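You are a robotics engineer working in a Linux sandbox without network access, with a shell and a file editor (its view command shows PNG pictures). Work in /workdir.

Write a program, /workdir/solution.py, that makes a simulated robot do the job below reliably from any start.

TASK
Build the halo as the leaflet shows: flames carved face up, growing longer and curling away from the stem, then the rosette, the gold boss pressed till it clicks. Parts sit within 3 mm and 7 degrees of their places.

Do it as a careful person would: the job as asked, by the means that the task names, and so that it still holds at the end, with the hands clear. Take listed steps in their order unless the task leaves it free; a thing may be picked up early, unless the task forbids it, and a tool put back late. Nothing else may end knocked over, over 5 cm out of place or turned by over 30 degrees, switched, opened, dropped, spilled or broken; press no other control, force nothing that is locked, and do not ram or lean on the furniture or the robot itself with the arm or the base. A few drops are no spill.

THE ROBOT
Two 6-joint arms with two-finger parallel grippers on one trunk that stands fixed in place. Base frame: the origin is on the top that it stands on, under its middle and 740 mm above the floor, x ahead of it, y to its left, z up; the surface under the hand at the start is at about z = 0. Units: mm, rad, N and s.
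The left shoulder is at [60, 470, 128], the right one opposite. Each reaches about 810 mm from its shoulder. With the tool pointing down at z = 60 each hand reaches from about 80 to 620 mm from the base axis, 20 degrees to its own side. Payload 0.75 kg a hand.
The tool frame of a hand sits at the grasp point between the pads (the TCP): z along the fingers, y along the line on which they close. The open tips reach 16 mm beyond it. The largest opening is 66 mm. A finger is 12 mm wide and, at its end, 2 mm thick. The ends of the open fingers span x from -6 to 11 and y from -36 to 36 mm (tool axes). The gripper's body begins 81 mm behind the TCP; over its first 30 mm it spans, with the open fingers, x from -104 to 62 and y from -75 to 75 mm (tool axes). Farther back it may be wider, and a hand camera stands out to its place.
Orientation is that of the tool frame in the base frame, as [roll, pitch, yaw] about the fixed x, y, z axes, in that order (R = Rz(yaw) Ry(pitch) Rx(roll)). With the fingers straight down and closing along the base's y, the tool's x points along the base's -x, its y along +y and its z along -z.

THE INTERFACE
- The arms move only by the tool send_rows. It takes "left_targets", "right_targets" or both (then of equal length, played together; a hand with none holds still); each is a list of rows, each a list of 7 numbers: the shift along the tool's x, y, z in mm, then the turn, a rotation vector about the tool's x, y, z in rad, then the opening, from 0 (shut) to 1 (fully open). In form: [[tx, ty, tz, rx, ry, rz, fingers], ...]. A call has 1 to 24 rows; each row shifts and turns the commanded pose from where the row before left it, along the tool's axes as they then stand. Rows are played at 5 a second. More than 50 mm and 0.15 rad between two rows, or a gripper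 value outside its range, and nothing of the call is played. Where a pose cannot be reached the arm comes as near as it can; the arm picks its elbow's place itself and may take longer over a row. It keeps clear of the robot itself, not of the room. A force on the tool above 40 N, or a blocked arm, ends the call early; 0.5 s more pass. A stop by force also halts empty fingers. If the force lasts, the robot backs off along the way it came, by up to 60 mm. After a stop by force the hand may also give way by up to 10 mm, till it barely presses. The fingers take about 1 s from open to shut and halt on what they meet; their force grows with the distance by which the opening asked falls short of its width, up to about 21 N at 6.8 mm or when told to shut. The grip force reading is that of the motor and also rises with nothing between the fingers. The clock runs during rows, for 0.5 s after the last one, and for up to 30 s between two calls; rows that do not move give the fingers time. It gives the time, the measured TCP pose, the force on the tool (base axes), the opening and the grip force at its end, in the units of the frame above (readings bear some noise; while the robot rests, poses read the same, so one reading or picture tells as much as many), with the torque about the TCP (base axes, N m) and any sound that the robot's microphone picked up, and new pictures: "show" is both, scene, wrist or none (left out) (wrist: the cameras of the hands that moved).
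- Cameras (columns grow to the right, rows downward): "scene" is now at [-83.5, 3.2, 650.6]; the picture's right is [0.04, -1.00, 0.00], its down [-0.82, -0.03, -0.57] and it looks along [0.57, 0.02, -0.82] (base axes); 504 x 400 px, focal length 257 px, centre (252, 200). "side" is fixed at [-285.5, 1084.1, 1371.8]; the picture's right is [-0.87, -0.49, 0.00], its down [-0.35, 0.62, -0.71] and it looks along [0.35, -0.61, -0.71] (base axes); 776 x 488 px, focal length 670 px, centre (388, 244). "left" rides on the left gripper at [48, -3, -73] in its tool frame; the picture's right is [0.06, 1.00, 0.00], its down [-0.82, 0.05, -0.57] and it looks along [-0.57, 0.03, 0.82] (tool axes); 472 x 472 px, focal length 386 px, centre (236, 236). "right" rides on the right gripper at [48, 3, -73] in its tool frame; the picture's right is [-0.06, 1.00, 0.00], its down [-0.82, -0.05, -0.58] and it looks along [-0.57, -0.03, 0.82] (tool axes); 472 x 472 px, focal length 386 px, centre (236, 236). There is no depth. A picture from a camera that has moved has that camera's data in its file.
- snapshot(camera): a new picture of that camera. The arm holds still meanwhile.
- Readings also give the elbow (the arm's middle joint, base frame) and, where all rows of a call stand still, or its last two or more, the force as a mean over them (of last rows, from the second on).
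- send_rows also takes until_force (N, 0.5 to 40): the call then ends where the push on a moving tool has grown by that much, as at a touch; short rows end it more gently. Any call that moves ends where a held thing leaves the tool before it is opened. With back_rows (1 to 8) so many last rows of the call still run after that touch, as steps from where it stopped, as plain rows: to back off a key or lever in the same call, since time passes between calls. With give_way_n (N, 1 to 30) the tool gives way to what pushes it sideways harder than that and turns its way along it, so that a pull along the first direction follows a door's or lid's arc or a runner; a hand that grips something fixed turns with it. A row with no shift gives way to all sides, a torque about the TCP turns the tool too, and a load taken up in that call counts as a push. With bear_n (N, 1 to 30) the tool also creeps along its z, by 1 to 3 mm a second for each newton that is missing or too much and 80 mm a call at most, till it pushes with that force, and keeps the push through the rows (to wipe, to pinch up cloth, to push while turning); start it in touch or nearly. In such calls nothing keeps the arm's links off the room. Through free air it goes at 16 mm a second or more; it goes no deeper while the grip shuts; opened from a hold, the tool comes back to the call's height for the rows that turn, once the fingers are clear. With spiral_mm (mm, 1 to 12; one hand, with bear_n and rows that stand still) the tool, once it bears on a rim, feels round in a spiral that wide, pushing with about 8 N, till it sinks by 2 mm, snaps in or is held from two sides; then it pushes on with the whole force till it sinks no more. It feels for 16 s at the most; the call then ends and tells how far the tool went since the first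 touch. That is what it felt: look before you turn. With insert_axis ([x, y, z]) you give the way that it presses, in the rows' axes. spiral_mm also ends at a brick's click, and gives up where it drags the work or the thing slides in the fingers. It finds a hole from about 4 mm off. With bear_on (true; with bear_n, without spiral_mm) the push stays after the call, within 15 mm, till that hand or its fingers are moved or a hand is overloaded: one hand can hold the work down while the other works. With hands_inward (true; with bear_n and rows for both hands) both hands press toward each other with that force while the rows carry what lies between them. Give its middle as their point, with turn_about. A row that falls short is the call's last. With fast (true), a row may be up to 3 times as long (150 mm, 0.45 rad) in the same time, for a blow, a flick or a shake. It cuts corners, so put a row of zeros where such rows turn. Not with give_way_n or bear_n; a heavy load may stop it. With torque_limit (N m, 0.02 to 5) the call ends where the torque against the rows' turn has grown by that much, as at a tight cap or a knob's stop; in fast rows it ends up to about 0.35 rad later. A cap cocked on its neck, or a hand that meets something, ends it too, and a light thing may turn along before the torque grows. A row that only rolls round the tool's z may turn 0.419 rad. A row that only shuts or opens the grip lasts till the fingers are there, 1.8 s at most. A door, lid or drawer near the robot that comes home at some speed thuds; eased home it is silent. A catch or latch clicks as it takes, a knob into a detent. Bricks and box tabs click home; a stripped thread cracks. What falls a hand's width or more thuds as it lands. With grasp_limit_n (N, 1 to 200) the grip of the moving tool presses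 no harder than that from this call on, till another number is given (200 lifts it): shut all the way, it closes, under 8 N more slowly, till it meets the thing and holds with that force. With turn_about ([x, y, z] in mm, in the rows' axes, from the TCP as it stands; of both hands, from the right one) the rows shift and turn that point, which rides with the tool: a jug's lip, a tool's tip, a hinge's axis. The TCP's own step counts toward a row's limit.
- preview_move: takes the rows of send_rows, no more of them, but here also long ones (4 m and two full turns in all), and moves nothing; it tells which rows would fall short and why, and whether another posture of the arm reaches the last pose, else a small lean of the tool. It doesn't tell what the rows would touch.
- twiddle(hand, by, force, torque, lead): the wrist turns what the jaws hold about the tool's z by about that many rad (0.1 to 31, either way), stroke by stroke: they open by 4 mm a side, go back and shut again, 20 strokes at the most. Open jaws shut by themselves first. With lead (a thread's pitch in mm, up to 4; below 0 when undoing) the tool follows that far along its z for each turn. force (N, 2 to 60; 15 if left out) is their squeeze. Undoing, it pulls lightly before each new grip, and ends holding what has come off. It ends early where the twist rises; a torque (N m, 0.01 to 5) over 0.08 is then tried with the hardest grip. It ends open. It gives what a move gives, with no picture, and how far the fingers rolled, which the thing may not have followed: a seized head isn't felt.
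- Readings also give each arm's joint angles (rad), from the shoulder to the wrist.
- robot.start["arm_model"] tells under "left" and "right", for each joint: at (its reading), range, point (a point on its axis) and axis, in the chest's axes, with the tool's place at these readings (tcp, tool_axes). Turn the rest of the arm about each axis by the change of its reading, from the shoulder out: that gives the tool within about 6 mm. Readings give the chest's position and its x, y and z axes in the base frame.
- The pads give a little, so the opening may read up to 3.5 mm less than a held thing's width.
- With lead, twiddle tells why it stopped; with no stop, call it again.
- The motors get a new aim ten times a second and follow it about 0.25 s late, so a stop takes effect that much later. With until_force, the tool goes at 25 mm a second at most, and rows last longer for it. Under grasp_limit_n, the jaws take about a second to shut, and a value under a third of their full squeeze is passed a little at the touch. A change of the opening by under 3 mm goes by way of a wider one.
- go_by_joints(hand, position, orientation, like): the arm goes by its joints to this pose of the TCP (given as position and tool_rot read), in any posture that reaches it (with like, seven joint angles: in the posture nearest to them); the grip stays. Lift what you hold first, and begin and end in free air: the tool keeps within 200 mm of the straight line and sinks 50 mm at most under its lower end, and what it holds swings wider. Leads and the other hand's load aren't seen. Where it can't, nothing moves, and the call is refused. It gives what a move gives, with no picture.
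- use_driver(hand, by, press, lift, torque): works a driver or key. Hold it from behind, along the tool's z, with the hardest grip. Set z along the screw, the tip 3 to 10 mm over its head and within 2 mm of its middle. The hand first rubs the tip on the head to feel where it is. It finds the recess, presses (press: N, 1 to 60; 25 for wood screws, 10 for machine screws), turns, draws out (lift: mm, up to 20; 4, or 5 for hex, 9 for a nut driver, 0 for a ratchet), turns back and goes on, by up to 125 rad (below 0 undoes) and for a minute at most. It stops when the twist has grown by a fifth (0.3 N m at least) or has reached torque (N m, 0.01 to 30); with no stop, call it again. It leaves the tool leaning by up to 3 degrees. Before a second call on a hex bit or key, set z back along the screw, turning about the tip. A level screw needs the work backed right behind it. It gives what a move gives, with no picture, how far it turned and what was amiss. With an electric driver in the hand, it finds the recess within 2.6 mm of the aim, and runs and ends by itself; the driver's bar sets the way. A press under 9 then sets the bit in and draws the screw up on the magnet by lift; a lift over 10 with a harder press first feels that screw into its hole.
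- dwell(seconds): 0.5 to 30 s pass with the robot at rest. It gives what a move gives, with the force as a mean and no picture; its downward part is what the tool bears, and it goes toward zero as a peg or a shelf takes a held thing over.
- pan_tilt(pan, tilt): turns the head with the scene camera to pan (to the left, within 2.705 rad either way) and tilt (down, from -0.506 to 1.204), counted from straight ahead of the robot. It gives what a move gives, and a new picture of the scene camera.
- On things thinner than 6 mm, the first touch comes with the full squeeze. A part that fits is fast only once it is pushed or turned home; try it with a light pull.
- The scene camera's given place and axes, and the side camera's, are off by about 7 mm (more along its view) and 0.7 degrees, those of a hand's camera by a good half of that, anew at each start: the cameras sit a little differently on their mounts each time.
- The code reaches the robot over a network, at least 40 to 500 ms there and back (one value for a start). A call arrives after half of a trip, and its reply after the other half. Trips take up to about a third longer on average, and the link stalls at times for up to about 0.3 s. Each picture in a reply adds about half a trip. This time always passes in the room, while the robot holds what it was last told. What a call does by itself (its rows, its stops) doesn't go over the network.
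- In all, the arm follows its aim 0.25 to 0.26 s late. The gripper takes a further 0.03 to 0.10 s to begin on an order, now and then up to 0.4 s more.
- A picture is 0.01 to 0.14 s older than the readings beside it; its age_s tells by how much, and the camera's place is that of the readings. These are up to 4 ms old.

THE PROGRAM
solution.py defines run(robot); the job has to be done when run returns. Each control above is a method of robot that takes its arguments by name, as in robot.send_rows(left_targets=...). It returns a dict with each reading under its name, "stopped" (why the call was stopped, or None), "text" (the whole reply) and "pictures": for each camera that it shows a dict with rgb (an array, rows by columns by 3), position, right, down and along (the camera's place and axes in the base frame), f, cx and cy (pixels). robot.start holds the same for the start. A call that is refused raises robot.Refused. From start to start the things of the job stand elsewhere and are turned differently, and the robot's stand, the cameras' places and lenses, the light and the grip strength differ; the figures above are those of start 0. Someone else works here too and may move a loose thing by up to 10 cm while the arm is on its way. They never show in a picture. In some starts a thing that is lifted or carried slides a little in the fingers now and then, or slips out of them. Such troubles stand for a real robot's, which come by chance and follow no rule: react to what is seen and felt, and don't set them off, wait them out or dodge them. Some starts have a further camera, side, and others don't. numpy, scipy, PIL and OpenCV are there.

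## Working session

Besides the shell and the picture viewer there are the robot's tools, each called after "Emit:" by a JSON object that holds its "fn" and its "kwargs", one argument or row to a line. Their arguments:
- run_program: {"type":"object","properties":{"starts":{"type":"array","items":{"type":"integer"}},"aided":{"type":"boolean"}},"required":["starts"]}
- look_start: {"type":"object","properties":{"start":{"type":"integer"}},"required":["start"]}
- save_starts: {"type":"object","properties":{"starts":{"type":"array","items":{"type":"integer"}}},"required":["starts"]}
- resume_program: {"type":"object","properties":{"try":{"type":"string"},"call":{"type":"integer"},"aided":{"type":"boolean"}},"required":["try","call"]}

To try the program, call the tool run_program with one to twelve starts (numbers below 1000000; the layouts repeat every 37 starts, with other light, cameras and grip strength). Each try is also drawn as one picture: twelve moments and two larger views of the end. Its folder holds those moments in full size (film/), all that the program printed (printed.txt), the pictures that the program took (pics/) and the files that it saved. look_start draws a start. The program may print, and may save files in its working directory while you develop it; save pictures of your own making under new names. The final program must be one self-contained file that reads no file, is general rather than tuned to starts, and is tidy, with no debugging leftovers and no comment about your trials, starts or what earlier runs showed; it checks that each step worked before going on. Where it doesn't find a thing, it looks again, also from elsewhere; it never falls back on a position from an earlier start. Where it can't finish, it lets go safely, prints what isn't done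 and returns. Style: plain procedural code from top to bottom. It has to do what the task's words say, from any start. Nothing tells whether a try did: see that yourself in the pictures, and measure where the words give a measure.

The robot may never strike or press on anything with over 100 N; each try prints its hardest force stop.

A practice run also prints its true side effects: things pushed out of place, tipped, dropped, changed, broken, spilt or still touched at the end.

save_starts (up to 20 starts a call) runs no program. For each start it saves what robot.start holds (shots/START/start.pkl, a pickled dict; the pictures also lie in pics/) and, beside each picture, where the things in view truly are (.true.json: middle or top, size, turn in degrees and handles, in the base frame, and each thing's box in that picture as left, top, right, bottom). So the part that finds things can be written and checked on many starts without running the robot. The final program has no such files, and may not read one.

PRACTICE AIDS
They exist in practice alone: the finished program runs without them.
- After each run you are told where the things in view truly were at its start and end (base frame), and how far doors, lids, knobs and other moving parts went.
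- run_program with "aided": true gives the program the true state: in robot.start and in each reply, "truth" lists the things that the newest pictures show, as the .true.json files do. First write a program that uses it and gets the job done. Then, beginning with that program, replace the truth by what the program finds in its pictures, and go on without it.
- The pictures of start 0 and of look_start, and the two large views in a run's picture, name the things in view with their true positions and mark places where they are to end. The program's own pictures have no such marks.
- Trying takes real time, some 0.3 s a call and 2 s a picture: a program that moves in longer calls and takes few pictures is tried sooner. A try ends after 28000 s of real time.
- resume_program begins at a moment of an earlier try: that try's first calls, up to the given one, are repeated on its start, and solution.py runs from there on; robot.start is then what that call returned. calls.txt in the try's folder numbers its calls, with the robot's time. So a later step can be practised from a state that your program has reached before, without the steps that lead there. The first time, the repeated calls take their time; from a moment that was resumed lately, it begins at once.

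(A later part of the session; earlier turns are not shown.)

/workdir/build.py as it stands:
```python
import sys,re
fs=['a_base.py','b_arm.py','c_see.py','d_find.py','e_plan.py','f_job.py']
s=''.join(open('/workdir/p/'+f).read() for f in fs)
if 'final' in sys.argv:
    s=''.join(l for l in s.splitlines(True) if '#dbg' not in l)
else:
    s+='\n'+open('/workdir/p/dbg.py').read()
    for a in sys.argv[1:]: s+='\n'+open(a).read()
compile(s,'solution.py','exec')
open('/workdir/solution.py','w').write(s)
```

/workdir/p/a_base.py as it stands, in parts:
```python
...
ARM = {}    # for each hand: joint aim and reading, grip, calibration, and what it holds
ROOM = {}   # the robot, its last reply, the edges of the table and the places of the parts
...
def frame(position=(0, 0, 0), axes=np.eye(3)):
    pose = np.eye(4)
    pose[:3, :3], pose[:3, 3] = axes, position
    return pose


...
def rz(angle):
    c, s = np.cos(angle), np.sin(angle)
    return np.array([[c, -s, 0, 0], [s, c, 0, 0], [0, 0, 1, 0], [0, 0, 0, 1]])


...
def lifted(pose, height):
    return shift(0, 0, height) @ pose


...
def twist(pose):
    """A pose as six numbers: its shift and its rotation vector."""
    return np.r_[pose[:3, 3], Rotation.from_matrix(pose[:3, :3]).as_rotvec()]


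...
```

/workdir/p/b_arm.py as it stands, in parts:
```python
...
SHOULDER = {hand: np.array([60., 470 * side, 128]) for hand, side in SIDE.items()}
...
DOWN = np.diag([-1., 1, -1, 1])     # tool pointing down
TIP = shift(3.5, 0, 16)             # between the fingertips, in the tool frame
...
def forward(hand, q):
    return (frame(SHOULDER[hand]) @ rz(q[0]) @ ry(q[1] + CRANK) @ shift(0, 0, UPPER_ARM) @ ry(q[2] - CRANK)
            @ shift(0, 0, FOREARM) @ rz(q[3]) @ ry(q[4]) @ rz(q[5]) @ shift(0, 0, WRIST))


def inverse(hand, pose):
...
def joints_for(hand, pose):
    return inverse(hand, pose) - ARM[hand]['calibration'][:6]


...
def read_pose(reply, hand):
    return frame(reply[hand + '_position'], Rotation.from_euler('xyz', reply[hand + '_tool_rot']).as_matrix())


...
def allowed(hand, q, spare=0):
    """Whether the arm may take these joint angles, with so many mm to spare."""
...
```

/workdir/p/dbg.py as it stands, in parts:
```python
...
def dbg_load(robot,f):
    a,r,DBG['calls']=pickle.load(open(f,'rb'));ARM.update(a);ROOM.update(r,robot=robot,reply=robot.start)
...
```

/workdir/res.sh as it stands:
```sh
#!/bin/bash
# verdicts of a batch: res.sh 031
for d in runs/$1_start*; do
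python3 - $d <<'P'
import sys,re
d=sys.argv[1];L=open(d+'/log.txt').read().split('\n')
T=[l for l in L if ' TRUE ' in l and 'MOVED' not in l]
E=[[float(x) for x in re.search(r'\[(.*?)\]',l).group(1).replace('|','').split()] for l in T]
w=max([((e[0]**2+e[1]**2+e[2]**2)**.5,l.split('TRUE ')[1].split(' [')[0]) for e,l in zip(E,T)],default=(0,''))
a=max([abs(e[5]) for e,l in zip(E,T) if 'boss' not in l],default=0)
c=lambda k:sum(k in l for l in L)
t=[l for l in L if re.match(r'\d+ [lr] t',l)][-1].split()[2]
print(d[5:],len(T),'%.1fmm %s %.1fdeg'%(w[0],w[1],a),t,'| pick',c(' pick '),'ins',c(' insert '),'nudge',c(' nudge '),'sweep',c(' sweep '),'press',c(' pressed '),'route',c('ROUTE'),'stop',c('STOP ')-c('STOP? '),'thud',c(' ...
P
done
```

```bash
cd /workdir; ./res.sh 031; for s in 12 28 31 35; do echo == $s; awk '/saved left medium/{f=1} f' runs/031_start$s/log.txt | grep "^##" | grep -v TRUE| cut -c1-150 | head -24; done
```

```text
031_start12 11 424.8mm left tiny flame 178.0deg t1224 | pick 8 ins 5 nudge 0 sweep 44 press 0 route 0 stop 1 thud 0 pop 0 [] hort flame, left tiny flame, right tiny flame, rosette, boss
031_start16 11 0.7mm left short flame 1.0deg t1294 | pick 14 ins 11 nudge 0 sweep 17 press 0 route 0 stop -1 thud 0 pop 0 [] The halo is built and the boss has clicked.
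031_start17 11 1.1mm left medium flame 1.0deg t1338 | pick 18 ins 11 nudge 0 sweep 0 press 1 route 0 stop 1 thud 0 pop 0 [] The halo is built and the boss has clicked.
031_start19 11 1.1mm left medium flame 1.0deg t1577 | pick 15 ins 16 nudge 0 sweep 0 press 0 route 0 stop -1 thud 0 pop 0 [] The halo is built and the boss has clicked.
031_start26 11 1.1mm left long flame 2.0deg t1446 | pick 17 ins 15 nudge 0 sweep 0 press 4 route 0 stop -1 thud 0 pop 0 [] The halo is built and the boss has clicked.
031_start28 11 384.7mm right medium flame 153.0deg t974 | pick 21 ins 4 nudge 0 sweep 0 press 0 route 0 stop 27 thud 0 pop 0 [] hort flame, left tiny flame, right tiny flame, rosette, boss
031_start31 11 514.4mm rosette 179.0deg t1209 | pick 9 ins 6 nudge 0 sweep 47 press 0 route 0 stop 1 thud 0 pop 0 [] hort flame, left tiny flame, right tiny flame, rosette, boss
031_start33 11 1.1mm left short flame 1.0deg t1492 | pick 16 ins 14 nudge 0 sweep 0 press 5 route 0 stop -1 thud 0 pop 0 [] The halo is built and the boss has clicked.
031_start34 11 1.2mm left long flame 1.0deg t1357 | pick 14 ins 12 nudge 0 sweep 0 press 1 route 3 stop -1 thud 0 pop 0 [' halo leaflet 17 [557.0, -99.0, 133.0] [551.0, -83.0, 133.0]'] The halo is built and the boss has clicked.
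031_start35 11 454.4mm left short flame 120.0deg t1640 | pick 16 ins 4 nudge 5 sweep 69 press 0 route 0 stop 0 thud 0 pop 0 [' lantern roof 61 [365.0, 345.0, 32.0] [376.0, 405.0, 32.0]'] hort flame, left tiny flame, right tiny flame, rosette, boss
031_start36 11 1.3mm right tiny flame 1.0deg t1398 | pick 17 ins 11 nudge 0 sweep 0 press 2 route 0 stop -1 thud 0 pop 0 [] The halo is built and the boss has clicked.
031_start6 11 1.1mm right short flame 1.0deg t1669 | pick 20 ins 15 nudge 4 sweep 0 press 6 route 0 stop 0 thud 0 pop 0 [] The halo is built and the boss has clicked.
== 12
## 205 saved left medium flame done
## 207 pick right medium flame left [16.0 1.2 18.5 | 0.0 0.0 0.0]
## 212 insert right medium flame left
## 213 put right medium flame left [196.4 239.2 0.0 | 0.0 0.0 -9.1]
## 217 sweep [196.4 239.2   0. ] [('right medium flame', ([241.0, 267.0, 8.0], -57.0, 'tilt', 179, [-1.0, 16.0]))]
## 218 sweep [194.2  -7.    7. ] [('right medium flame', ([241.0, 267.0, 8.0], -57.0, 'tilt', 179, [-1.0, 16.0]))]
## 221 sweep [231.5 268.5   7. ] [('right medium flame', ([241.0, 267.0, 8.0], -57.0, 'tilt', 179, [-1.0, 16.0]))]
## 224 sweep [183.9 397.9   7. ] [('right medium flame', ([241.0, 267.0, 8.0], -57.0, 'tilt', 179, [-1.0, 16.0]))]
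## 225 sweep [ 150. -400.    7.] [('right medium flame', ([241.0, 267.0, 8.0], -57.0, 'tilt', 179, [-1.0, 16.0]))]
## 228 sweep [ 320. -400.    7.] [('right medium flame', ([241.0, 267.0, 8.0], -57.0, 'tilt', 179, [-1.0, 16.0]))]
## 229 sweep [ 490. -400.    7.] [('right medium flame', ([241.0, 267.0, 8.0], -57.0, 'tilt', 179, [-1.0, 16.0]))]
## 230 sweep [ 150. -240.    7.] [('right medium flame', ([241.0, 267.0, 8.0], -57.0, 'tilt', 179, [-1.0, 16.0]))]
## 231 sweep [ 320. -240.    7.] [('right medium flame', ([241.0, 267.0, 8.0], -57.0, 'tilt', 179, [-1.0, 16.0]))]
## 232 sweep [ 490. -240.    7.] [('right medium flame', ([241.0, 267.0, 8.0], -57.0, 'tilt', 179, [-1.0, 16.0]))]
## 233 sweep [150. -80.   7.] [('right medium flame', ([241.0, 267.0, 8.0], -57.0, 'tilt', 179, [-1.0, 16.0]))]
## 234 sweep [320. -80.   7.] [('right medium flame', ([241.0, 267.0, 8.0], -57.0, 'tilt', 179, [-1.0, 16.0]))]
## 235 sweep [490. -80.   7.] [('right medium flame', ([241.0, 267.0, 8.0], -57.0, 'tilt', 179, [-1.0, 16.0]))]
## 236 sweep [150.  80.   7.] [('right medium flame', ([241.0, 267.0, 8.0], -57.0, 'tilt', 179, [-1.0, 16.0]))]
## 239 sweep [320.  80.   7.] [('right medium flame', ([241.0, 267.0, 8.0], -57.0, 'tilt', 179, [-1.0, 16.0]))]
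## 240 sweep [490.  80.   7.] [('right medium flame', ([241.0, 267.0, 8.0], -57.0, 'tilt', 179, [-1.0, 16.0]))]
## 241 sweep [150. 240.   7.] [('right medium flame', ([241.0, 267.0, 8.0], -57.0, 'tilt', 179, [-1.0, 16.0]))]
## 242 sweep [320. 240.   7.] [('right medium flame', ([241.0, 267.0, 8.0], -57.0, 'tilt', 179, [-1.0, 16.0]))]
## 243 sweep [490. 240.   7.] [('right medium flame', ([241.0, 267.0, 8.0], -57.0, 'tilt', 179, [-1.0, 16.0]))]
## 244 sweep [150. 400.   7.] [('right medium flame', ([241.0, 267.0, 8.0], -57.0, 'tilt', 179, [-1.0, 16.0]))]
== 28
## 182 saved left medium flame done
## 184 pick right medium flame left [16.0 1.2 18.5 | 0.0 0.0 0.0]
## 192 pick right medium flame left [16.0 1.2 18.5 | 0.0 0.0 0.0]
## 199 pick right medium flame left [16.0 1.2 18.5 | 0.0 0.0 0.0]
## 206 pick right medium flame left [16.0 1.2 18.5 | 0.0 0.0 0.0]
## 213 pick right medium flame left [16.0 1.2 18.5 | 0.0 0.0 0.0]
## 220 pick right medium flame left [16.0 1.2 18.5 | 0.0 0.0 0.0]
## 227 pick right medium flame left [16.0 1.2 18.5 | 0.0 0.0 0.0]
## 234 pick right medium flame left [16.0 1.2 18.5 | 0.0 0.0 0.0]
## 241 pick right medium flame left [16.0 1.2 18.5 | 0.0 0.0 0.0]
## 248 pick right medium flame left [16.0 1.2 18.5 | 0.0 0.0 0.0]
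## 255 pick right medium flame left [16.0 1.2 18.5 | 0.0 0.0 0.0]
## 262 pick right medium flame left [16.0 1.2 18.5 | 0.0 0.0 0.0]
## 269 pick right medium flame left [16.0 1.2 18.5 | 0.0 0.0 0.0]
## 276 pick right medium flame left [16.0 1.2 18.5 | 0.0 0.0 0.0]
## 280 END real 990 s cpu 114 s
== 31
## 188 saved left medium flame done
## 190 pick right medium flame left [16.0 1.2 18.5 | 0.0 0.0 0.0]
## 196 insert right medium flame left
## 197 put right medium flame left [352.6 200.7 0.0 | 0.0 0.0 158.5]
## 201 sweep [352.6 200.7   0. ] [('right medium flame', ([324.0, 111.0, 12.0], -96.0, 'tilt', 90, [-27.0, 52.0]))]
## 202 sweep [199.   -1.7   7.5] [('right medium flame', ([324.0, 111.0, 12.0], -96.0, 'tilt', 90, [-27.0, 52.0]))]
## 205 made out right medium flame [196.7 59.1 16.0 | 0.0 0.0 40.5] [206.2  72.   23. ] ([324.0, 111.0, 12.0], -96.0, 'tilt', 90, [-27.0, 52.0])
## 205 pick right medium flame left [16.0 1.2 18.5 | 0.0 0.0 0.0]
## 210 sweep [196.7  59.1  16. ] [('right medium flame', ([324.0, 111.0, 12.0], -96.0, 'tilt', 90, [-27.0, 52.0]))]
## 212 sweep [199.   -1.7   7.5] [('right medium flame', ([324.0, 111.0, 12.0], -96.0, 'tilt', 90, [-27.0, 52.0]))]
## 215 sweep [302.7 127.4   7. ] [('right medium flame', ([324.0, 111.0, 12.0], -96.0, 'tilt', 90, [-27.0, 52.0]))]
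## 218 sweep [235.  453.3   7. ] [('right medium flame', ([324.0, 111.0, 12.0], -96.0, 'tilt', 90, [-27.0, 52.0]))]
## 219 sweep [ 150. -400.    7.] [('right medium flame', ([324.0, 111.0, 12.0], -96.0, 'tilt', 90, [-27.0, 52.0]))]
## 222 sweep [ 320. -400.    7.] [('right medium flame', ([324.0, 111.0, 12.0], -96.0, 'tilt', 90, [-27.0, 52.0]))]
## 223 sweep [ 490. -400.    7.] [('right medium flame', ([324.0, 111.0, 12.0], -96.0, 'tilt', 90, [-27.0, 52.0]))]
## 224 sweep [ 150. -240.    7.] [('right medium flame', ([324.0, 111.0, 12.0], -96.0, 'tilt', 90, [-27.0, 52.0]))]
## 225 sweep [ 320. -240.    7.] [('right medium flame', ([324.0, 111.0, 12.0], -96.0, 'tilt', 90, [-27.0, 52.0]))]
## 226 sweep [ 490. -240.    7.] [('right medium flame', ([324.0, 111.0, 12.0], -96.0, 'tilt', 90, [-27.0, 52.0]))]
## 227 sweep [150. -80.   7.] [('right medium flame', ([324.0, 111.0, 12.0], -96.0, 'tilt', 90, [-27.0, 52.0]))]
## 228 sweep [320. -80.   7.] [('right medium flame', ([324.0, 111.0, 12.0], -96.0, 'tilt', 90, [-27.0, 52.0]))]
## 229 sweep [490. -80.   7.] [('right medium flame', ([324.0, 111.0, 12.0], -96.0, 'tilt', 90, [-27.0, 52.0]))]
## 230 sweep [150.  80.   7.] [('right medium flame', ([324.0, 111.0, 12.0], -96.0, 'tilt', 90, [-27.0, 52.0]))]
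## 233 sweep [320.  80.   7.] [('right medium flame', ([324.0, 111.0, 12.0], -96.0, 'tilt', 90, [-27.0, 52.0]))]
## 234 sweep [490.  80.   7.] [('right medium flame', ([324.0, 111.0, 12.0], -96.0, 'tilt', 90, [-27.0, 52.0]))]
== 35
## 192 saved left medium flame done
## 195 pick right medium flame left [24.4 1.2 16.7 | 0.0 34.4 0.0]
## 201 put right medium flame left [335.4 256.6 0.0 | 0.0 0.0 -37.2]
## 208 pick right medium flame left [16.0 1.2 18.5 | 0.0 0.0 0.0]
## 212 sweep [335.4 256.6   0. ] [('right medium flame', ([355.0, 243.0, 17.0], -37.0, 'tilt', 37, [-5.0, 39.0]))]
## 214 sweep [196.3  -8.3   7. ] [('right medium flame', ([355.0, 243.0, 17.0], -37.0, 'tilt', 37, [-5.0, 39.0]))]
## 217 sweep [261.7 480.5   7. ] [('right medium flame', ([355.0, 243.0, 17.0], -37.0, 'tilt', 37, [-5.0, 39.0]))]
## 220 sweep [242.7 253.7   7. ] [('right medium flame', ([355.0, 243.0, 17.0], -37.0, 'tilt', 37, [-5.0, 39.0]))]
## 221 sweep [236.4 446.3   7. ] [('right medium flame', ([355.0, 243.0, 17.0], -37.0, 'tilt', 37, [-5.0, 39.0]))]
## 222 sweep [ 150. -400.    7.] [('right medium flame', ([355.0, 243.0, 17.0], -37.0, 'tilt', 37, [-5.0, 39.0]))]
## 225 sweep [ 320. -400.    7.] [('right medium flame', ([355.0, 243.0, 17.0], -37.0, 'tilt', 37, [-5.0, 39.0]))]
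## 226 sweep [ 490. -400.    7.] [('right medium flame', ([355.0, 243.0, 17.0], -37.0, 'tilt', 37, [-5.0, 39.0]))]
## 227 sweep [ 150. -240.    7.] [('right medium flame', ([355.0, 243.0, 17.0], -37.0, 'tilt', 37, [-5.0, 39.0]))]
## 228 sweep [ 320. -240.    7.] [('right medium flame', ([355.0, 243.0, 17.0], -37.0, 'tilt', 37, [-5.0, 39.0]))]
## 229 sweep [ 490. -240.    7.] [('right medium flame', ([355.0, 243.0, 17.0], -37.0, 'tilt', 37, [-5.0, 39.0]))]
## 230 sweep [150. -80.   7.] [('right medium flame', ([355.0, 243.0, 17.0], -37.0, 'tilt', 37, [-5.0, 39.0]))]
## 231 sweep [320. -80.   7.] [('right medium flame', ([355.0, 243.0, 17.0], -37.0, 'tilt', 37, [-5.0, 39.0]))]
## 232 sweep [490. -80.   7.] [('right medium flame', ([355.0, 243.0, 17.0], -37.0, 'tilt', 37, [-5.0, 39.0]))]
## 233 sweep [150.  80.   7.] [('right medium flame', ([355.0, 243.0, 17.0], -37.0, 'tilt', 37, [-5.0, 39.0]))]
## 236 sweep [320.  80.   7.] [('right medium flame', ([355.0, 243.0, 17.0], -37.0, 'tilt', 37, [-5.0, 39.0]))]
## 237 sweep [490.  80.   7.] [('right medium flame', ([355.0, 243.0, 17.0], -37.0, 'tilt', 37, [-5.0, 39.0]))]
## 238 sweep [150. 240.   7.] [('right medium flame', ([355.0, 243.0, 17.0], -37.0, 'tilt', 37, [-5.0, 39.0]))]
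## 239 sweep [320. 240.   7.] [('right medium flame', ([355.0, 243.0, 17.0], -37.0, 'tilt', 37, [-5.0, 39.0]))]
## 240 made out right medium flame [333.3 257.4 16.0 | 0.0 0.0 -40.5] [347.5 250.   23. ] ([355.0, 243.0, 17.0], -37.0, 'tilt', 37, [-5.0, 39.0])
```

```bash
cd /workdir; grep -A32 "^## 184 pick" runs/031_start28/log.txt | cut -c1-260; echo; grep -B6 -A8 "ROUTE" runs/031_start34/log.txt | grep -v "miss\|like\|found" | cut -c1-170; echo; grep -A12 "^## 207 pick" runs/031_start12/log.txt | grep -v miss| cut -c1-170; grep -A18 "^## 190 pick" runs/031_start31/log.txt | grep -v miss | cut -c1-170
```

```text
## 184 pick right medium flame left [16.0 1.2 18.5 | 0.0 0.0 0.0]
185 l t707 [316.3 449.8 215.2] F [5.7, -1.4, 1.3] op 43.3    
186 l t712 [163.8 331.3  31.5] F [1.0, -0.4, 4.9] op 56.9 P   
    miss [-0.1 0.4 -1.0 | 0.1 -0.3 -0.0] dq [-5.4 -0.6  4.4  6.5 -5.9 -9. ] lead [ 3.4  2.9 -0.9 -5.  -2.1  5. ] run [ -828    76   733     4  -639 -1685]
   sight right medium flame 207 0.96 [-0.1 3.2 -1.6 | -0.3 -0.5 -0.3]
187 l t713 [163.6 331.6  31.3] F [1.8, -1.4, 5.2] op 56.9   STOP None 
    miss [1.8 -1.2 30.4 | 0.0 -0.4 0.3] dq [ -2.9 -99.9 -58.9   6.6 155.4 -11.9] lead [0. 0. 0. 0. 0. 0.] run [   0   97   62   -6 -157    9]
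188 l t715 [164.  332.4  74.5] F [-0.9, -0.8, -5.6] op 56.9    
    miss [0.4 0.8 -1.8 | 0.0 0.2 0.0] dq [ 7.9  3.7  4.2 -2.8 -5.6  9.1] lead [ -7.9 -12.5 -15.2   3.6   8.6  -5.1] run [   0 -109 -101    0  210    1]
189 l t719 [315.4 448.5 210.5] F [-7.5, 1.3, -4.7] op 56.9    
    miss [-1.1 -1.5 -3.5 | 0.0 0.5 0.1] dq [-6.3  2.7  9.3  0.1 -4.  -8.8] lead [  8.8  -4.  -20.3   0.7   7.   12.8] run [ 830  204 -636    2  431 1690]
190 head
   head sees halo [3.2 -0.0 0.1 | 0.0 0.0 -0.0]
191 l t721 [315.6 450.  211.6] F [-4.6, -0.3, -4.6] op 56.9    
192 l t725 [144.6 364.8 164.6] F [3.7, -4.6, 2.9] op 66.1 P   
    miss [-1.4 1.8 -0.1 | 0.2 0.2 -0.1] dq [ 0.2 -4.4  4.5 -0.1  5.   1.2] lead [-2.2 -5.5 -1.  -0.6 -2.8  1.3] run [-823 -177  331  -43  138   92]
   like right medium flame 0.96 0.81 163 [154.3 322.5  -2. ]
   like right long flame 0.85 0.41 91 [153.1 317.1  -8.8]
   like right short flame 0.8 0.49 88 [156.  325.3  -2. ]
   found right medium flame [154.3 322.5 -2.0 | -0.4 0.0 48.9] err [4.9 -1.6 -2.0 | -0.3 -0.2 -1.1]
   like boss 0.73 0.38 59 [246.8 445.    5.3]
   like boss 0.75 0.43 68 [248.2 446.4   7.7]
   head cal 7 [0.4 0.8 -2.4 | 0.0 -0.0 -0.1] 0.36 0.26 wall -582.0 744.0 [732, 744, 507, 507, 507, 507, 507, 507, 507, 507, 510, 741, 741, 741]
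## 192 pick right medium flame left [16.0 1.2 18.5 | 0.0 0.0 0.0]
193 l t730 [161.  332.1  51.9] F [0.2, -1.1, 3.5] op 57.0 P  STOP None 
    miss [-0.2 -0.9 19.3 | -0.1 0.0 0.0] dq [ -3.  -51.4 -42.2  -1.2  92.5  -2.5] lead [0. 0. 0. 0. 0. 0.] run [  -13    91   392    -3  -769 -1778]
   sight right medium flame 200 0.98 [0.3 -0.2 -1.8 | -0.2 -0.4 0.1]
194 l t732 [160.6 332.2  43.2] F [2.0, -0.2, 5.0] op 57.0   STOP None 
    miss [-1.4 -0.6 42.5 | -0.2 -0.0 0.2] dq [  -6.6 -143.7  -77.8   -2.1  219.    -9.2] lead [0. 0. 0. 0. 0. 0.] run [   4  161   99    0 -259    1]
195 l t734 [159.4 333.   87.3] F [-0.2, -0.3, -5.9] op 57.0    
    miss [-1.1 0.8 -1.0 | 0.1 0.1 -0.4] dq [-1.  -1.3  4.3 -1.2 -0.2  5.6] lead [  1.   -7.1 -15.3   1.    3.2  -5.2] run [   0  -96 -107    0  203    0]
196 l t738 [315.6 449.5 213. ] F [-6.5, 0.2, -6.4] op 57.0    
    miss [-0.9 -0.5 -1.0 | 0.1 0.3 0.0] dq [-3.4  1.3  2.2  1.6  2.4 -3.7] lead [  5.9  -2.6 -13.2  -0.9   0.6   7.7] run [ 842  239 -611    4  370 1693]

   head sees halo [0.2 -0.0 -0.5 | 0.0 0.0 0.0]
127 r t476 [ 313.  -450.2  213.1] F [1.3, 1.2, 1.2] op 44.0    
128 r t480 [ 476.8 -394.4  163.5] F [-14.0, -4.2, -4.7] op 66.1 P   
   head cal 9 [-1.0 -0.1 -0.3 | -0.0 0.1 -0.0] 0.32 0.31 wall -639.0 693.0 [459, 459, 459, 459, 462, 465, 468, 471, 474, 690, 690, 690, 690, 690]
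## 128 pick right long flame right [16.0 1.2 18.5 | 0.0 0.0 0.0]
## 128 ROUTE [[0, 1, 2, 2], [1, 2, 2, 2], [0, 1, 1, 1]]
129 r t486 [ 332.3 -271.9   64.6] F [3.7, 3.1, -1.9] op 56.9    
130 r t489 [ 252.6 -353.6   30.6] F [-0.6, 0.4, 5.3] op 56.9 P   
   sight right long flame 260 0.97 [0.2 0.3 -0.2 | -0.3 0.0 0.4]
131 r t492 [ 252.4 -354.2    1.7] F [0.8, 0.1, 4.5] op 56.9    
132 r t494 [ 251.7 -354.1    0.8] F [-2.9, -0.7, 6.7] op 38.1    
133 r t496 [ 250.2 -355.2   34.2] F [0.1, 0.6, -7.9] op 38.1 P   
--
   head sees halo [-0.0 0.0 0.1 | 0.0 0.0 0.0]
264 r t951 [ 315.9 -451.   218.8] F [-0.5, 0.1, 1.5] op 43.3    
265 r t955 [ 475.7 -394.7  163.6] F [-14.6, -3.6, -4.6] op 65.8 P   
## 265 pick left tiny flame right [13.8 -1.2 18.5 | 0.0 0.0 0.0]
## 265 ROUTE [[8, 9, 9, 9], [2, 2, 2, 3], [0, 1, 1, 2]]
266 r t961 [382.7 -17.3  38.7] F [1.7, 2.9, 4.1] op 57.1    
267 r t962 [382.8 -17.9  32.2] F [-3.0, -2.0, 2.7] op 57.1 P   
   sight left tiny flame 195 0.96 [-0.4 0.8 -2.1 | -0.2 0.2 -0.2]
268 r t965 [382.7 -17.6   0.8] F [1.4, 1.8, 3.6] op 57.1    
269 r t967 [383.2 -18.3  -0.6] F [4.8, 9.1, 6.9] op 38.4    
270 r t970 [383.1 -19.6  32. ] F [1.3, 1.1, -5.9] op 38.4 P   
--
   head sees halo [0.1 -0.0 -0.3 | 0.0 0.0 0.0]
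357 r t1284 [ 314.6 -449.9  210.9] F [4.6, 1.3, -0.9] op 57.5    
358 r t1288 [ 475.7 -394.3  163.3] F [-13.9, -3.5, -5.0] op 65.8 P   
## 358 pick boss right [3.0 1.7 19.5 | 0.0 0.0 30.0]
## 358 ROUTE [[5, 5, 5, 6], [2, 2, 2, 3], [0, 1, 1, 1]]
359 r t1293 [ 405.  -129.6   32.4] F [2.8, 1.7, 3.8] op 39.1 P   
   sight boss 146 0.99 [-0.4 0.2 -1.1 | 0.1 -0.3 4.4]
360 r t1296 [ 405.5 -130.9    1.9] F [-2.7, -3.5, 2.0] op 39.1    
361 r t1298 [ 405.5 -131.     1.7] F [0.0, 0.8, 5.8] op 20.6    
362 r t1300 [ 405.4 -131.7   36.3] F [2.5, 2.8, -5.4] op 20.6 P   

## 207 pick right medium flame left [16.0 1.2 18.5 | 0.0 0.0 0.0]
208 l t750 [315.1 450.5 211.2] F [6.4, -1.0, 0.3] op 43.1    
209 l t754 [209.4 237.3  31.7] F [0.7, -0.7, 4.8] op 57.2 P   
   sight right medium flame 218 1.0 [-0.5 1.0 0.1 | -0.1 -0.0 -0.4]
210 l t757 [208.2 239.2   1.8] F [1.6, -1.3, 3.8] op 57.2    
211 l t759 [209.2 240.    1.5] F [-0.4, -1.4, 6.2] op 38.2    
212 l t761 [209.  240.6  35.5] F [0.4, -0.7, -7.4] op 38.2 P   
   hold 173 1.0 [0.3 0.7 -0.6 | -0.5 0.1 -0.5] vs grasp [0.4 -0.9 0.4 | -0.4 0.1 -0.3]
## 212 insert right medium flame left
213 l t764 [237.6 146.7  57.6] F [5.0, -8.3, -1.5] op 0.0 P  STOP stopped in row 8 (left hand): the held thing left the tool; the commanded pose is now the measured one 
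## 190 pick right medium flame left [16.0 1.2 18.5 | 0.0 0.0 0.0]
191 l t671 [316.6 449.4 213.7] F [3.8, -0.9, -3.2] op 44.3    
192 l t677 [354.  270.6  96.2] F [-6.8, 5.1, 0.0] op 57.5    
193 l t681 [338.1 204.7  32. ] F [1.5, 0.4, 3.4] op 57.5 P   
   sight right medium flame 201 0.98 [-2.1 -0.4 0.8 | -0.1 -0.4 0.3]
194 l t683 [339.1 204.8   2. ] F [0.6, -0.3, 2.6] op 57.5    
195 l t685 [338.6 204.    1.4] F [1.5, -1.2, 4.7] op 38.3    
196 l t687 [337.8 205.5  35. ] F [1.4, -1.1, -6.0] op 38.3 P   
   hold 168 0.99 [-0.9 1.1 -0.6 | -0.2 0.1 -0.1] vs grasp [-2.6 0.1 1.3 | -0.1 0.0 -0.1]
## 196 insert right medium flame left
197 l t691 [316.   60.2  53.9] F [8.1, -12.5, -1.5] op 0.0   STOP stopped in row 17 (left hand): the held thing left the tool; the commanded pose is now the measured one 
## 197 put right medium flame left [352.6 200.7 0.0 | 0.0 0.0 158.5]
198 l t696 [311.6 453.1 215.1] F [7.0, -0.3, 1.9] op 0.0    
199 head
```

View /workdir/runs/031_start35/film.png

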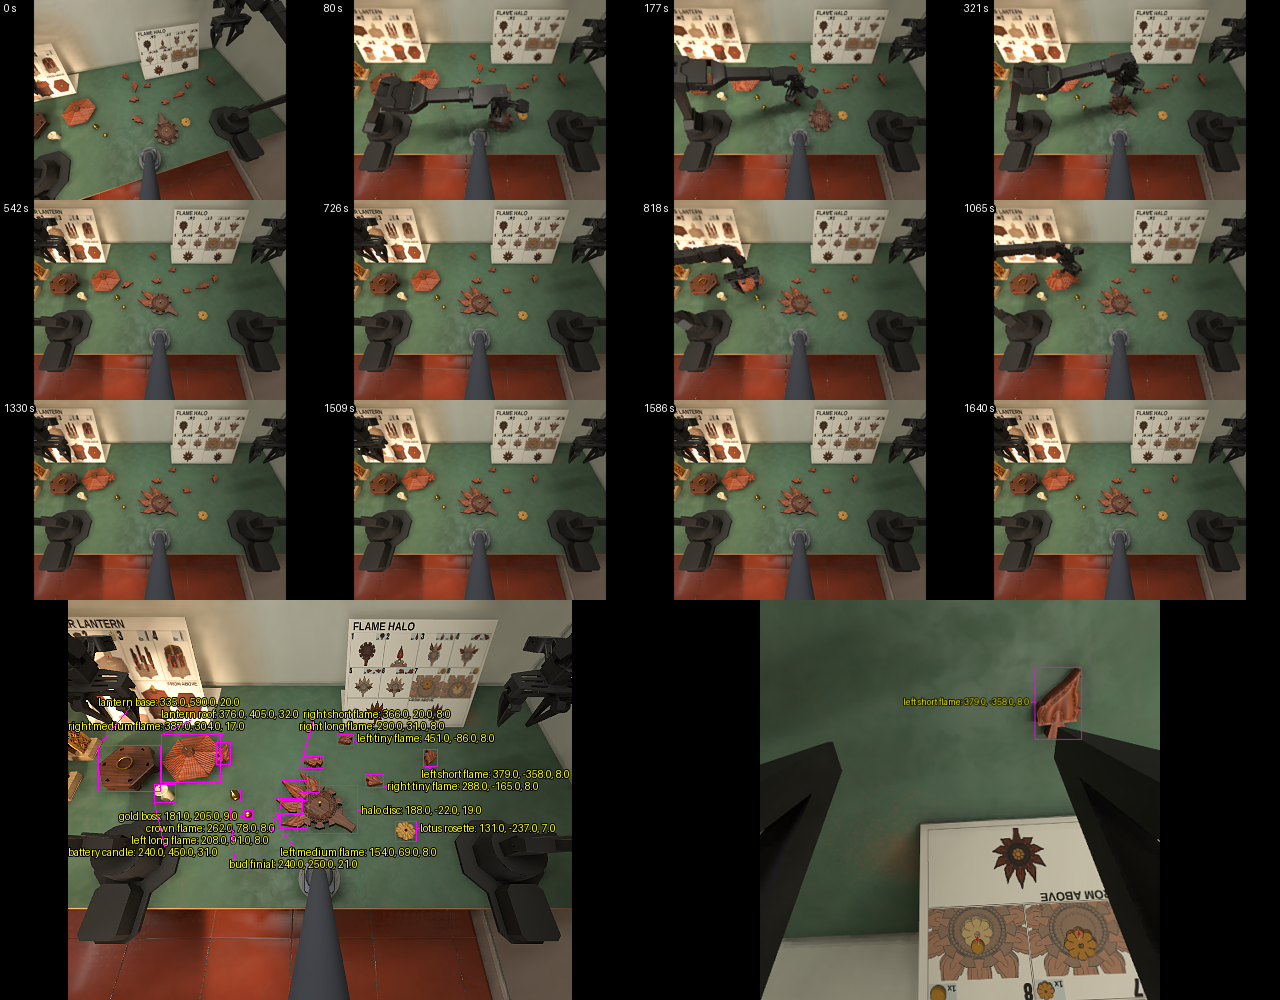

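```bash
cd /workdir; sed -n '184,198p' runs/031_start28/calls.txt | cut -c1-220; cat > e10.py <<'E'
def run(robot):
    dbg_load(robot,'/workdir/runs/031_start28/state182.pkl')
    name='right medium flame';hand='left'
    print(robot.start['text'])
    q=inverse(hand,read_pose(robot.start,hand));print(q.round(2).tolist())
    P=forward(hand,q)
    for dz in (10,20,30):
        print(dz,robot.preview_move(left_targets=[twist(inv(P)@lifted(P,-dz)).tolist()+[0.86]])['text'])
    for a in np.arange(-3,3.2,.5):
      for r in (150,170,190,210):
        T=frame(SHOULDER[hand]*[1,1,0]+r*np.array([np.cos(-.92),np.sin(-.92),0])+[0,0,1])@rz(-.92+a)@DOWN@inv(TIP)
        t=robot.preview_move(left_targets=[twist(inv(P)@T).tolist()+[0.86]])['text']
        print('%.1f'%a,r,allowed(hand,joints_for(hand,T),2),inverse(hand,T).round(2).tolist(),t[:200].replace('\n',' '))
E
python3 - <<'E'
import pickle
open('/workdir/e10b.py','w').write(open('/workdir/e10.py').read().replace("dbg_load(robot,'/workdir/runs/031_start28/state182.pkl')","a,r,_=pickle.loads(%r);ARM.update(a);ROOM.update(r,robot=robot,reply=robot.start)"%open('/workdir/runs/031_start28/state182.pkl','rb').read()))
E
python3 build.py e10b.py
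```

```text
184 705.9 s pan_tilt
185 707.2 s go_by_joints
186 711.7 s send_rows
187 713.0 s send_rows
188 715.4 s send_rows
189 718.7 s send_rows
190 719.9 s pan_tilt
191 721.2 s go_by_joints
192 725.3 s send_rows
193 730.5 s send_rows
194 732.0 s send_rows
195 734.4 s send_rows
196 737.7 s send_rows
197 739.0 s pan_tilt
198 740.2 s go_by_joints
```

Emit:
{"fn": "resume_program", "kwargs": {
  "try": "031_start28",
  "call": 186
}}

```text
start 28: the program ran to its end; ended at 720 s after 55 calls; force stops 0; side effects: none; picture: runs/032_start28/film.png
truly, at the start (base frame, mm): halo disc middle [295.0, 1.0, 19.0], turned -96.0 degrees; crown flame middle [279.0, -342.0, 8.0], turned 96.0 degrees; left long flame middle [242.0, 168.0, 8.0], turned -42.0 degrees; right long flame middle [457.0, -348.0, 8.0], turned -163.0 degrees; left medium flame middle [425.0, 255.0, 8.0], turned -105.0 degrees; right medium flame middle [161.0, 341.0, 8.0], turned 50.0 degrees; left short flame middle [298.0, -160.0, 8.0], turned -166.0 degrees; right short flame middle [334.0, 129.0, 8.0], turned 174.0 degrees; left tiny flame middle [450.0, 152.0, 8.0], turned 10.0 degrees; right tiny flame middle [436.0, -139.0, 8.0], turned -98.0 degrees; lotus rosette middle [207.0, -178.0, 7.0], turned -52.0 degrees; gold boss middle [456.0, 13.0, 9.0], turned 177.0 degrees; halo leaflet middle [601.0, -3.0, 133.0], turned -90.0 degrees
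truly, at the end (base frame, mm): halo disc middle [166.0, -9.0, 19.0], turned -74.0 degrees; crown flame middle [289.0, 36.0, 15.0], turned 29.0 degrees; left long flame middle [258.0, 73.0, 14.0], turned 59.0 degrees; right long flame middle [288.0, -26.0, 13.0], turned -9.0 degrees; left medium flame middle [196.0, 91.0, 13.0], turned 94.0 degrees; right medium flame middle [161.0, 341.0, 8.0], turned 50.0 degrees; left short flame middle [298.0, -160.0, 8.0], turned -166.0 degrees; right short flame middle [334.0, 129.0, 8.0], turned 174.0 degrees; left tiny flame middle [450.0, 152.0, 8.0], turned 10.0 degrees; right tiny flame middle [436.0, -139.0, 8.0], turned -98.0 degrees; lotus rosette middle [207.0, -178.0, 7.0], turned -52.0 degrees; gold boss middle [456.0, 13.0, 9.0], turned 177.0 degrees; bud finial middle [240.0, 450.0, 21.0], turned -90.0 degrees; lantern roof middle [365.0, 545.0, 32.0], turned -90.0 degrees; battery candle middle [240.0, 650.0, 31.0], turned -90.0 degrees
[-0.017
1.0 190 True [-0.9, -0.25, 2.63, 0.0, 0.76, -0.98] every row is in reach
1.0 210 True [-0.91, -0.18, 2.56, 0.0, 0.76, -0.99] every row is in reach
1.5 150 False [-0.9, -0.41, 2.75, 0.0, 0.79, -1.48] left hand would fall short: row 1 (row 1: the arm would meet the robot's body; short by 35.0 mm and 0.279 rad; no clear posture reaches the last pose from here; it does with the tool turned by [0.105,
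1.5 170 True [-0.9, -0.33, 2.69, 0.0, 0.77, -1.48] every row is in reach
1.5 190 True [-0.9, -0.25, 2.63, 0.0, 0.76, -1.48] every row is in reach
1.5 210 True [-0.9, -0.19, 2.57, 0.0, 0.76, -1.48] every row is in reach
2.0 150 False [-0.9, -0.41, 2.76, 0.0, 0.79, -1.98] left hand would fall short: row 1 (row 1: the arm would meet the robot's body; short by 36.0 mm and 0.244 rad; no clear posture reaches the last pose from here; it does with the tool turned by [0.244,
2.0 170 True [-0.9, -0.33, 2.7, 0.0, 0.77, -1.98] left hand would fall short: row 1 (row 1: the arm would meet the robot's body; short by 30.0 mm and 0.244 rad; no clear posture reaches the last pose from here; it does with the tool turned by [-0.07,
2.0 190 True [-0.9, -0.26, 2.64, 0.0, 0.76, -1.98] every row is in reach
2.0 210 True [-0.9, -0.19, 2.57, 0.0, 0.76, -1.98] every row is in reach
2.5 150 True [-0.91, -0.42, 2.76, 0.0, 0.8, -2.49] left hand would fall short: row 1 (row 1: the arm would meet the robot's body; short by 36.0 mm and 0.733 rad; no clear posture reaches the last pose from here; it does with the tool turned by [0.192,
2.5 170 True [-0.91, -0.34, 2.7, 0.0, 0.78, -2.49] left hand would fall short: row 1 (row 1: the arm would meet the robot's body; short by 30.0 mm and 0.716 rad; another posture of the arm reaches the last pose)
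2.5 190 True [-0.91, -0.26, 2.64, 0.0, 0.76, -2.49] every row is in reach
2.5 210 True [-0.91, -0.2, 2.58, 0.0, 0.76, -2.49] every row is in reach
3.0 150 False [-0.92, -0.42, 2.77, 0.0, 0.8, -3.0] left hand would fall short: row 1 (row 1: the arm would meet the robot's body; short by 37.0 mm and 1.222 rad; no clear posture reaches the last pose from here; it does with the tool turned by [0.07, 
3.0 170 False [-0.92, -0.34, 2.71, 0.0, 0.78, -3.0] left hand would fall short: row 1 (row 1: the arm would meet the robot's body; short by 31.0 mm and 1.204 rad; another posture of the arm reaches the last pose)
3.0 190 False [-0.92, -0.27, 2.64, 0.0, 0.76, -3.0] every row is in reach
3.0 210 False [-0.92, -0.2, 2.58, 0.0, 0.76, -3.0] every row is in reach
```

```bash
cd /workdir; grep -v "^left\|^right\|^time\|^chest\|^head" runs/032_start28/printed.txt | sed 's/left hand would fall short: row 1 (row 1://; s/; no clear.*//; s/the arm would meet the/MEET/' | cut -c1-120 | head -60
```

```text
[-0.91, -0.41, 2.63, 0.05, 0.97, -1.79]
10  MEET robot's body; short by 7.0 mm and 0.0 rad
20  MEET robot's body; short by 18.0 mm and 0.0 rad
30  MEET robot's body; short by 28.0 mm and 0.0 rad
-3.0 150 False [-0.92, -0.42, 2.77, 0.0, 0.8, 3.0]  MEET robot's body; short by 37.0 mm and 1.501 rad
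-3.0 170 False [-0.92, -0.34, 2.71, 0.0, 0.78, 3.0]  MEET robot's body; short by 31.0 mm and 1.484 rad; another posture 
-3.0 190 False [-0.92, -0.27, 2.64, 0.0, 0.76, 3.0]  joint 6 at its end (1 is at the shoulder); short by 6.0 mm and 0.20
-3.0 210 False [-0.92, -0.2, 2.58, 0.0, 0.76, 3.0]  joint 6 at its end (1 is at the shoulder); short by 7.0 mm and 0.209
-2.5 150 True [-0.93, -0.42, 2.76, 0.0, 0.8, 2.49]  MEET robot's body; short by 37.0 mm and 2.007 rad
-2.5 170 True [-0.93, -0.34, 2.7, 0.0, 0.78, 2.49]  MEET robot's body; short by 32.0 mm and 1.99 rad; another posture of
-2.5 190 True [-0.93, -0.26, 2.64, 0.0, 0.76, 2.49]  joint 6 at its end (1 is at the shoulder); short by 14.0 mm and 0.6
-2.5 210 True [-0.93, -0.2, 2.58, 0.0, 0.76, 2.49]  joint 6 at its end (1 is at the shoulder); short by 19.0 mm and 0.69
-2.0 150 False [-0.94, -0.41, 2.76, 0.0, 0.79, 1.98]  MEET robot's body; short by 37.0 mm and 2.496 rad
-2.0 170 True [-0.94, -0.33, 2.7, 0.0, 0.77, 1.98]  MEET robot's body; short by 32.0 mm and 2.478 rad
-2.0 190 True [-0.94, -0.26, 2.64, 0.0, 0.76, 1.98]  joint 6 at its end (1 is at the shoulder); short by 20.0 mm and 1.1
-2.0 210 True [-0.94, -0.19, 2.57, 0.0, 0.76, 1.98]  joint 6 at its end (1 is at the shoulder); short by 26.0 mm and 1.1
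-1.5 150 False [-0.94, -0.41, 2.75, 0.0, 0.79, 1.48]  MEET robot's body; short by 36.0 mm and 3.002 rad
-1.5 170 True [-0.94, -0.33, 2.69, 0.0, 0.77, 1.48]  MEET robot's body; short by 33.0 mm and 2.967 rad; another posture 
-1.5 190 True [-0.94, -0.25, 2.63, 0.0, 0.76, 1.48]  joint 6 at its end (1 is at the shoulder); short by 24.0 mm and 1.6
-1.5 210 True [-0.94, -0.19, 2.57, 0.0, 0.76, 1.48]  joint 6 at its end (1 is at the shoulder); short by 31.0 mm and 1.7
-1.0 150 False [-0.94, -0.4, 2.75, 0.0, 0.79, 0.98]  MEET robot's body; short by 32.0 mm and 2.426 rad
-1.0 170 True [-0.94, -0.32, 2.69, 0.0, 0.77, 0.98]  MEET robot's body; short by 28.0 mm and 2.304 rad; another posture 
-1.0 190 True [-0.94, -0.25, 2.63, 0.0, 0.76, 0.98] every row is in reach
-1.0 210 True [-0.93, -0.18, 2.56, 0.0, 0.76, 0.99] every row is in reach
-0.5 150 False [-0.93, -0.39, 2.75, 0.0, 0.79, 0.49]  MEET robot's body; short by 30.0 mm and 1.937 rad; another posture
-0.5 170 True [-0.93, -0.32, 2.69, 0.0, 0.77, 0.49]  MEET robot's body; short by 26.0 mm and 1.78 rad; another posture o
-0.5 190 True [-0.93, -0.24, 2.62, 0.0, 0.76, 0.49] every row is in reach
-0.5 210 True [-0.93, -0.18, 2.56, 0.0, 0.76, 0.49] every row is in reach
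0.0 150 False [-0.92, -0.39, 2.75, 0.0, 0.79, -0.0]  MEET robot's body; short by 29.0 mm and 1.466 rad; another posture 
0.0 170 True [-0.92, -0.31, 2.68, 0.0, 0.77, -0.0]  MEET robot's body; short by 24.0 mm and 1.274 rad; another posture o
0.0 190 True [-0.92, -0.24, 2.62, 0.0, 0.76, 0.0] every row is in reach
0.0 210 True [-0.92, -0.18, 2.56, 0.0, 0.76, -0.0] every row is in reach
0.5 150 False [-0.91, -0.39, 2.75, 0.0, 0.79, -0.49]  MEET robot's body; short by 28.0 mm and 0.995 rad
0.5 170 True [-0.91, -0.32, 2.69, 0.0, 0.77, -0.49]  MEET robot's body; short by 20.0 mm and 0.785 rad; another posture 
0.5 190 True [-0.91, -0.24, 2.62, 0.0, 0.76, -0.49] every row is in reach
0.5 210 True [-0.91, -0.18, 2.56, 0.0, 0.76, -0.49] every row is in reach
1.0 150 False [-0.9, -0.4, 2.75, 0.0, 0.79, -0.98]  MEET robot's body; short by 33.0 mm and 0.733 rad
1.0 170 True [-0.9, -0.32, 2.69, 0.0, 0.77, -0.98]  MEET robot's body; short by 12.0 mm and 0.262 rad
1.0 190 True [-0.9, -0.25, 2.63, 0.0, 0.76, -0.98] every row is in reach
1.0 210 True [-0.91, -0.18, 2.56, 0.0, 0.76, -0.99] every row is in reach
1.5 150 False [-0.9, -0.41, 2.75, 0.0, 0.79, -1.48]  MEET robot's body; short by 35.0 mm and 0.279 rad
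1.5 170 True [-0.9, -0.33, 2.69, 0.0, 0.77, -1.48] every row is in reach
1.5 190 True [-0.9, -0.25, 2.63, 0.0, 0.76, -1.48] every row is in reach
1.5 210 True [-0.9, -0.19, 2.57, 0.0, 0.76, -1.48] every row is in reach
2.0 150 False [-0.9, -0.41, 2.76, 0.0, 0.79, -1.98]  MEET robot's body; short by 36.0 mm and 0.244 rad
2.0 170 True [-0.9, -0.33, 2.7, 0.0, 0.77, -1.98]  MEET robot's body; short by 30.0 mm and 0.244 rad
2.0 190 True [-0.9, -0.26, 2.64, 0.0, 0.76, -1.98] every row is in reach
2.0 210 True [-0.9, -0.19, 2.57, 0.0, 0.76, -1.98] every row is in reach
2.5 150 True [-0.91, -0.42, 2.76, 0.0, 0.8, -2.49]  MEET robot's body; short by 36.0 mm and 0.733 rad
2.5 170 True [-0.91, -0.34, 2.7, 0.0, 0.78, -2.49]  MEET robot's body; short by 30.0 mm and 0.716 rad; another posture o
2.5 190 True [-0.91, -0.26, 2.64, 0.0, 0.76, -2.49] every row is in reach
2.5 210 True [-0.91, -0.2, 2.58, 0.0, 0.76, -2.49] every row is in reach
3.0 150 False [-0.92, -0.42, 2.77, 0.0, 0.8, -3.0]  MEET robot's body; short by 37.0 mm and 1.222 rad
3.0 170 False [-0.92, -0.34, 2.71, 0.0, 0.78, -3.0]  MEET robot's body; short by 31.0 mm and 1.204 rad; another posture 
3.0 190 False [-0.92, -0.27, 2.64, 0.0, 0.76, -3.0] every row is in reach
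3.0 210 False [-0.92, -0.2, 2.58, 0.0, 0.76, -3.0] every row is in reach
```

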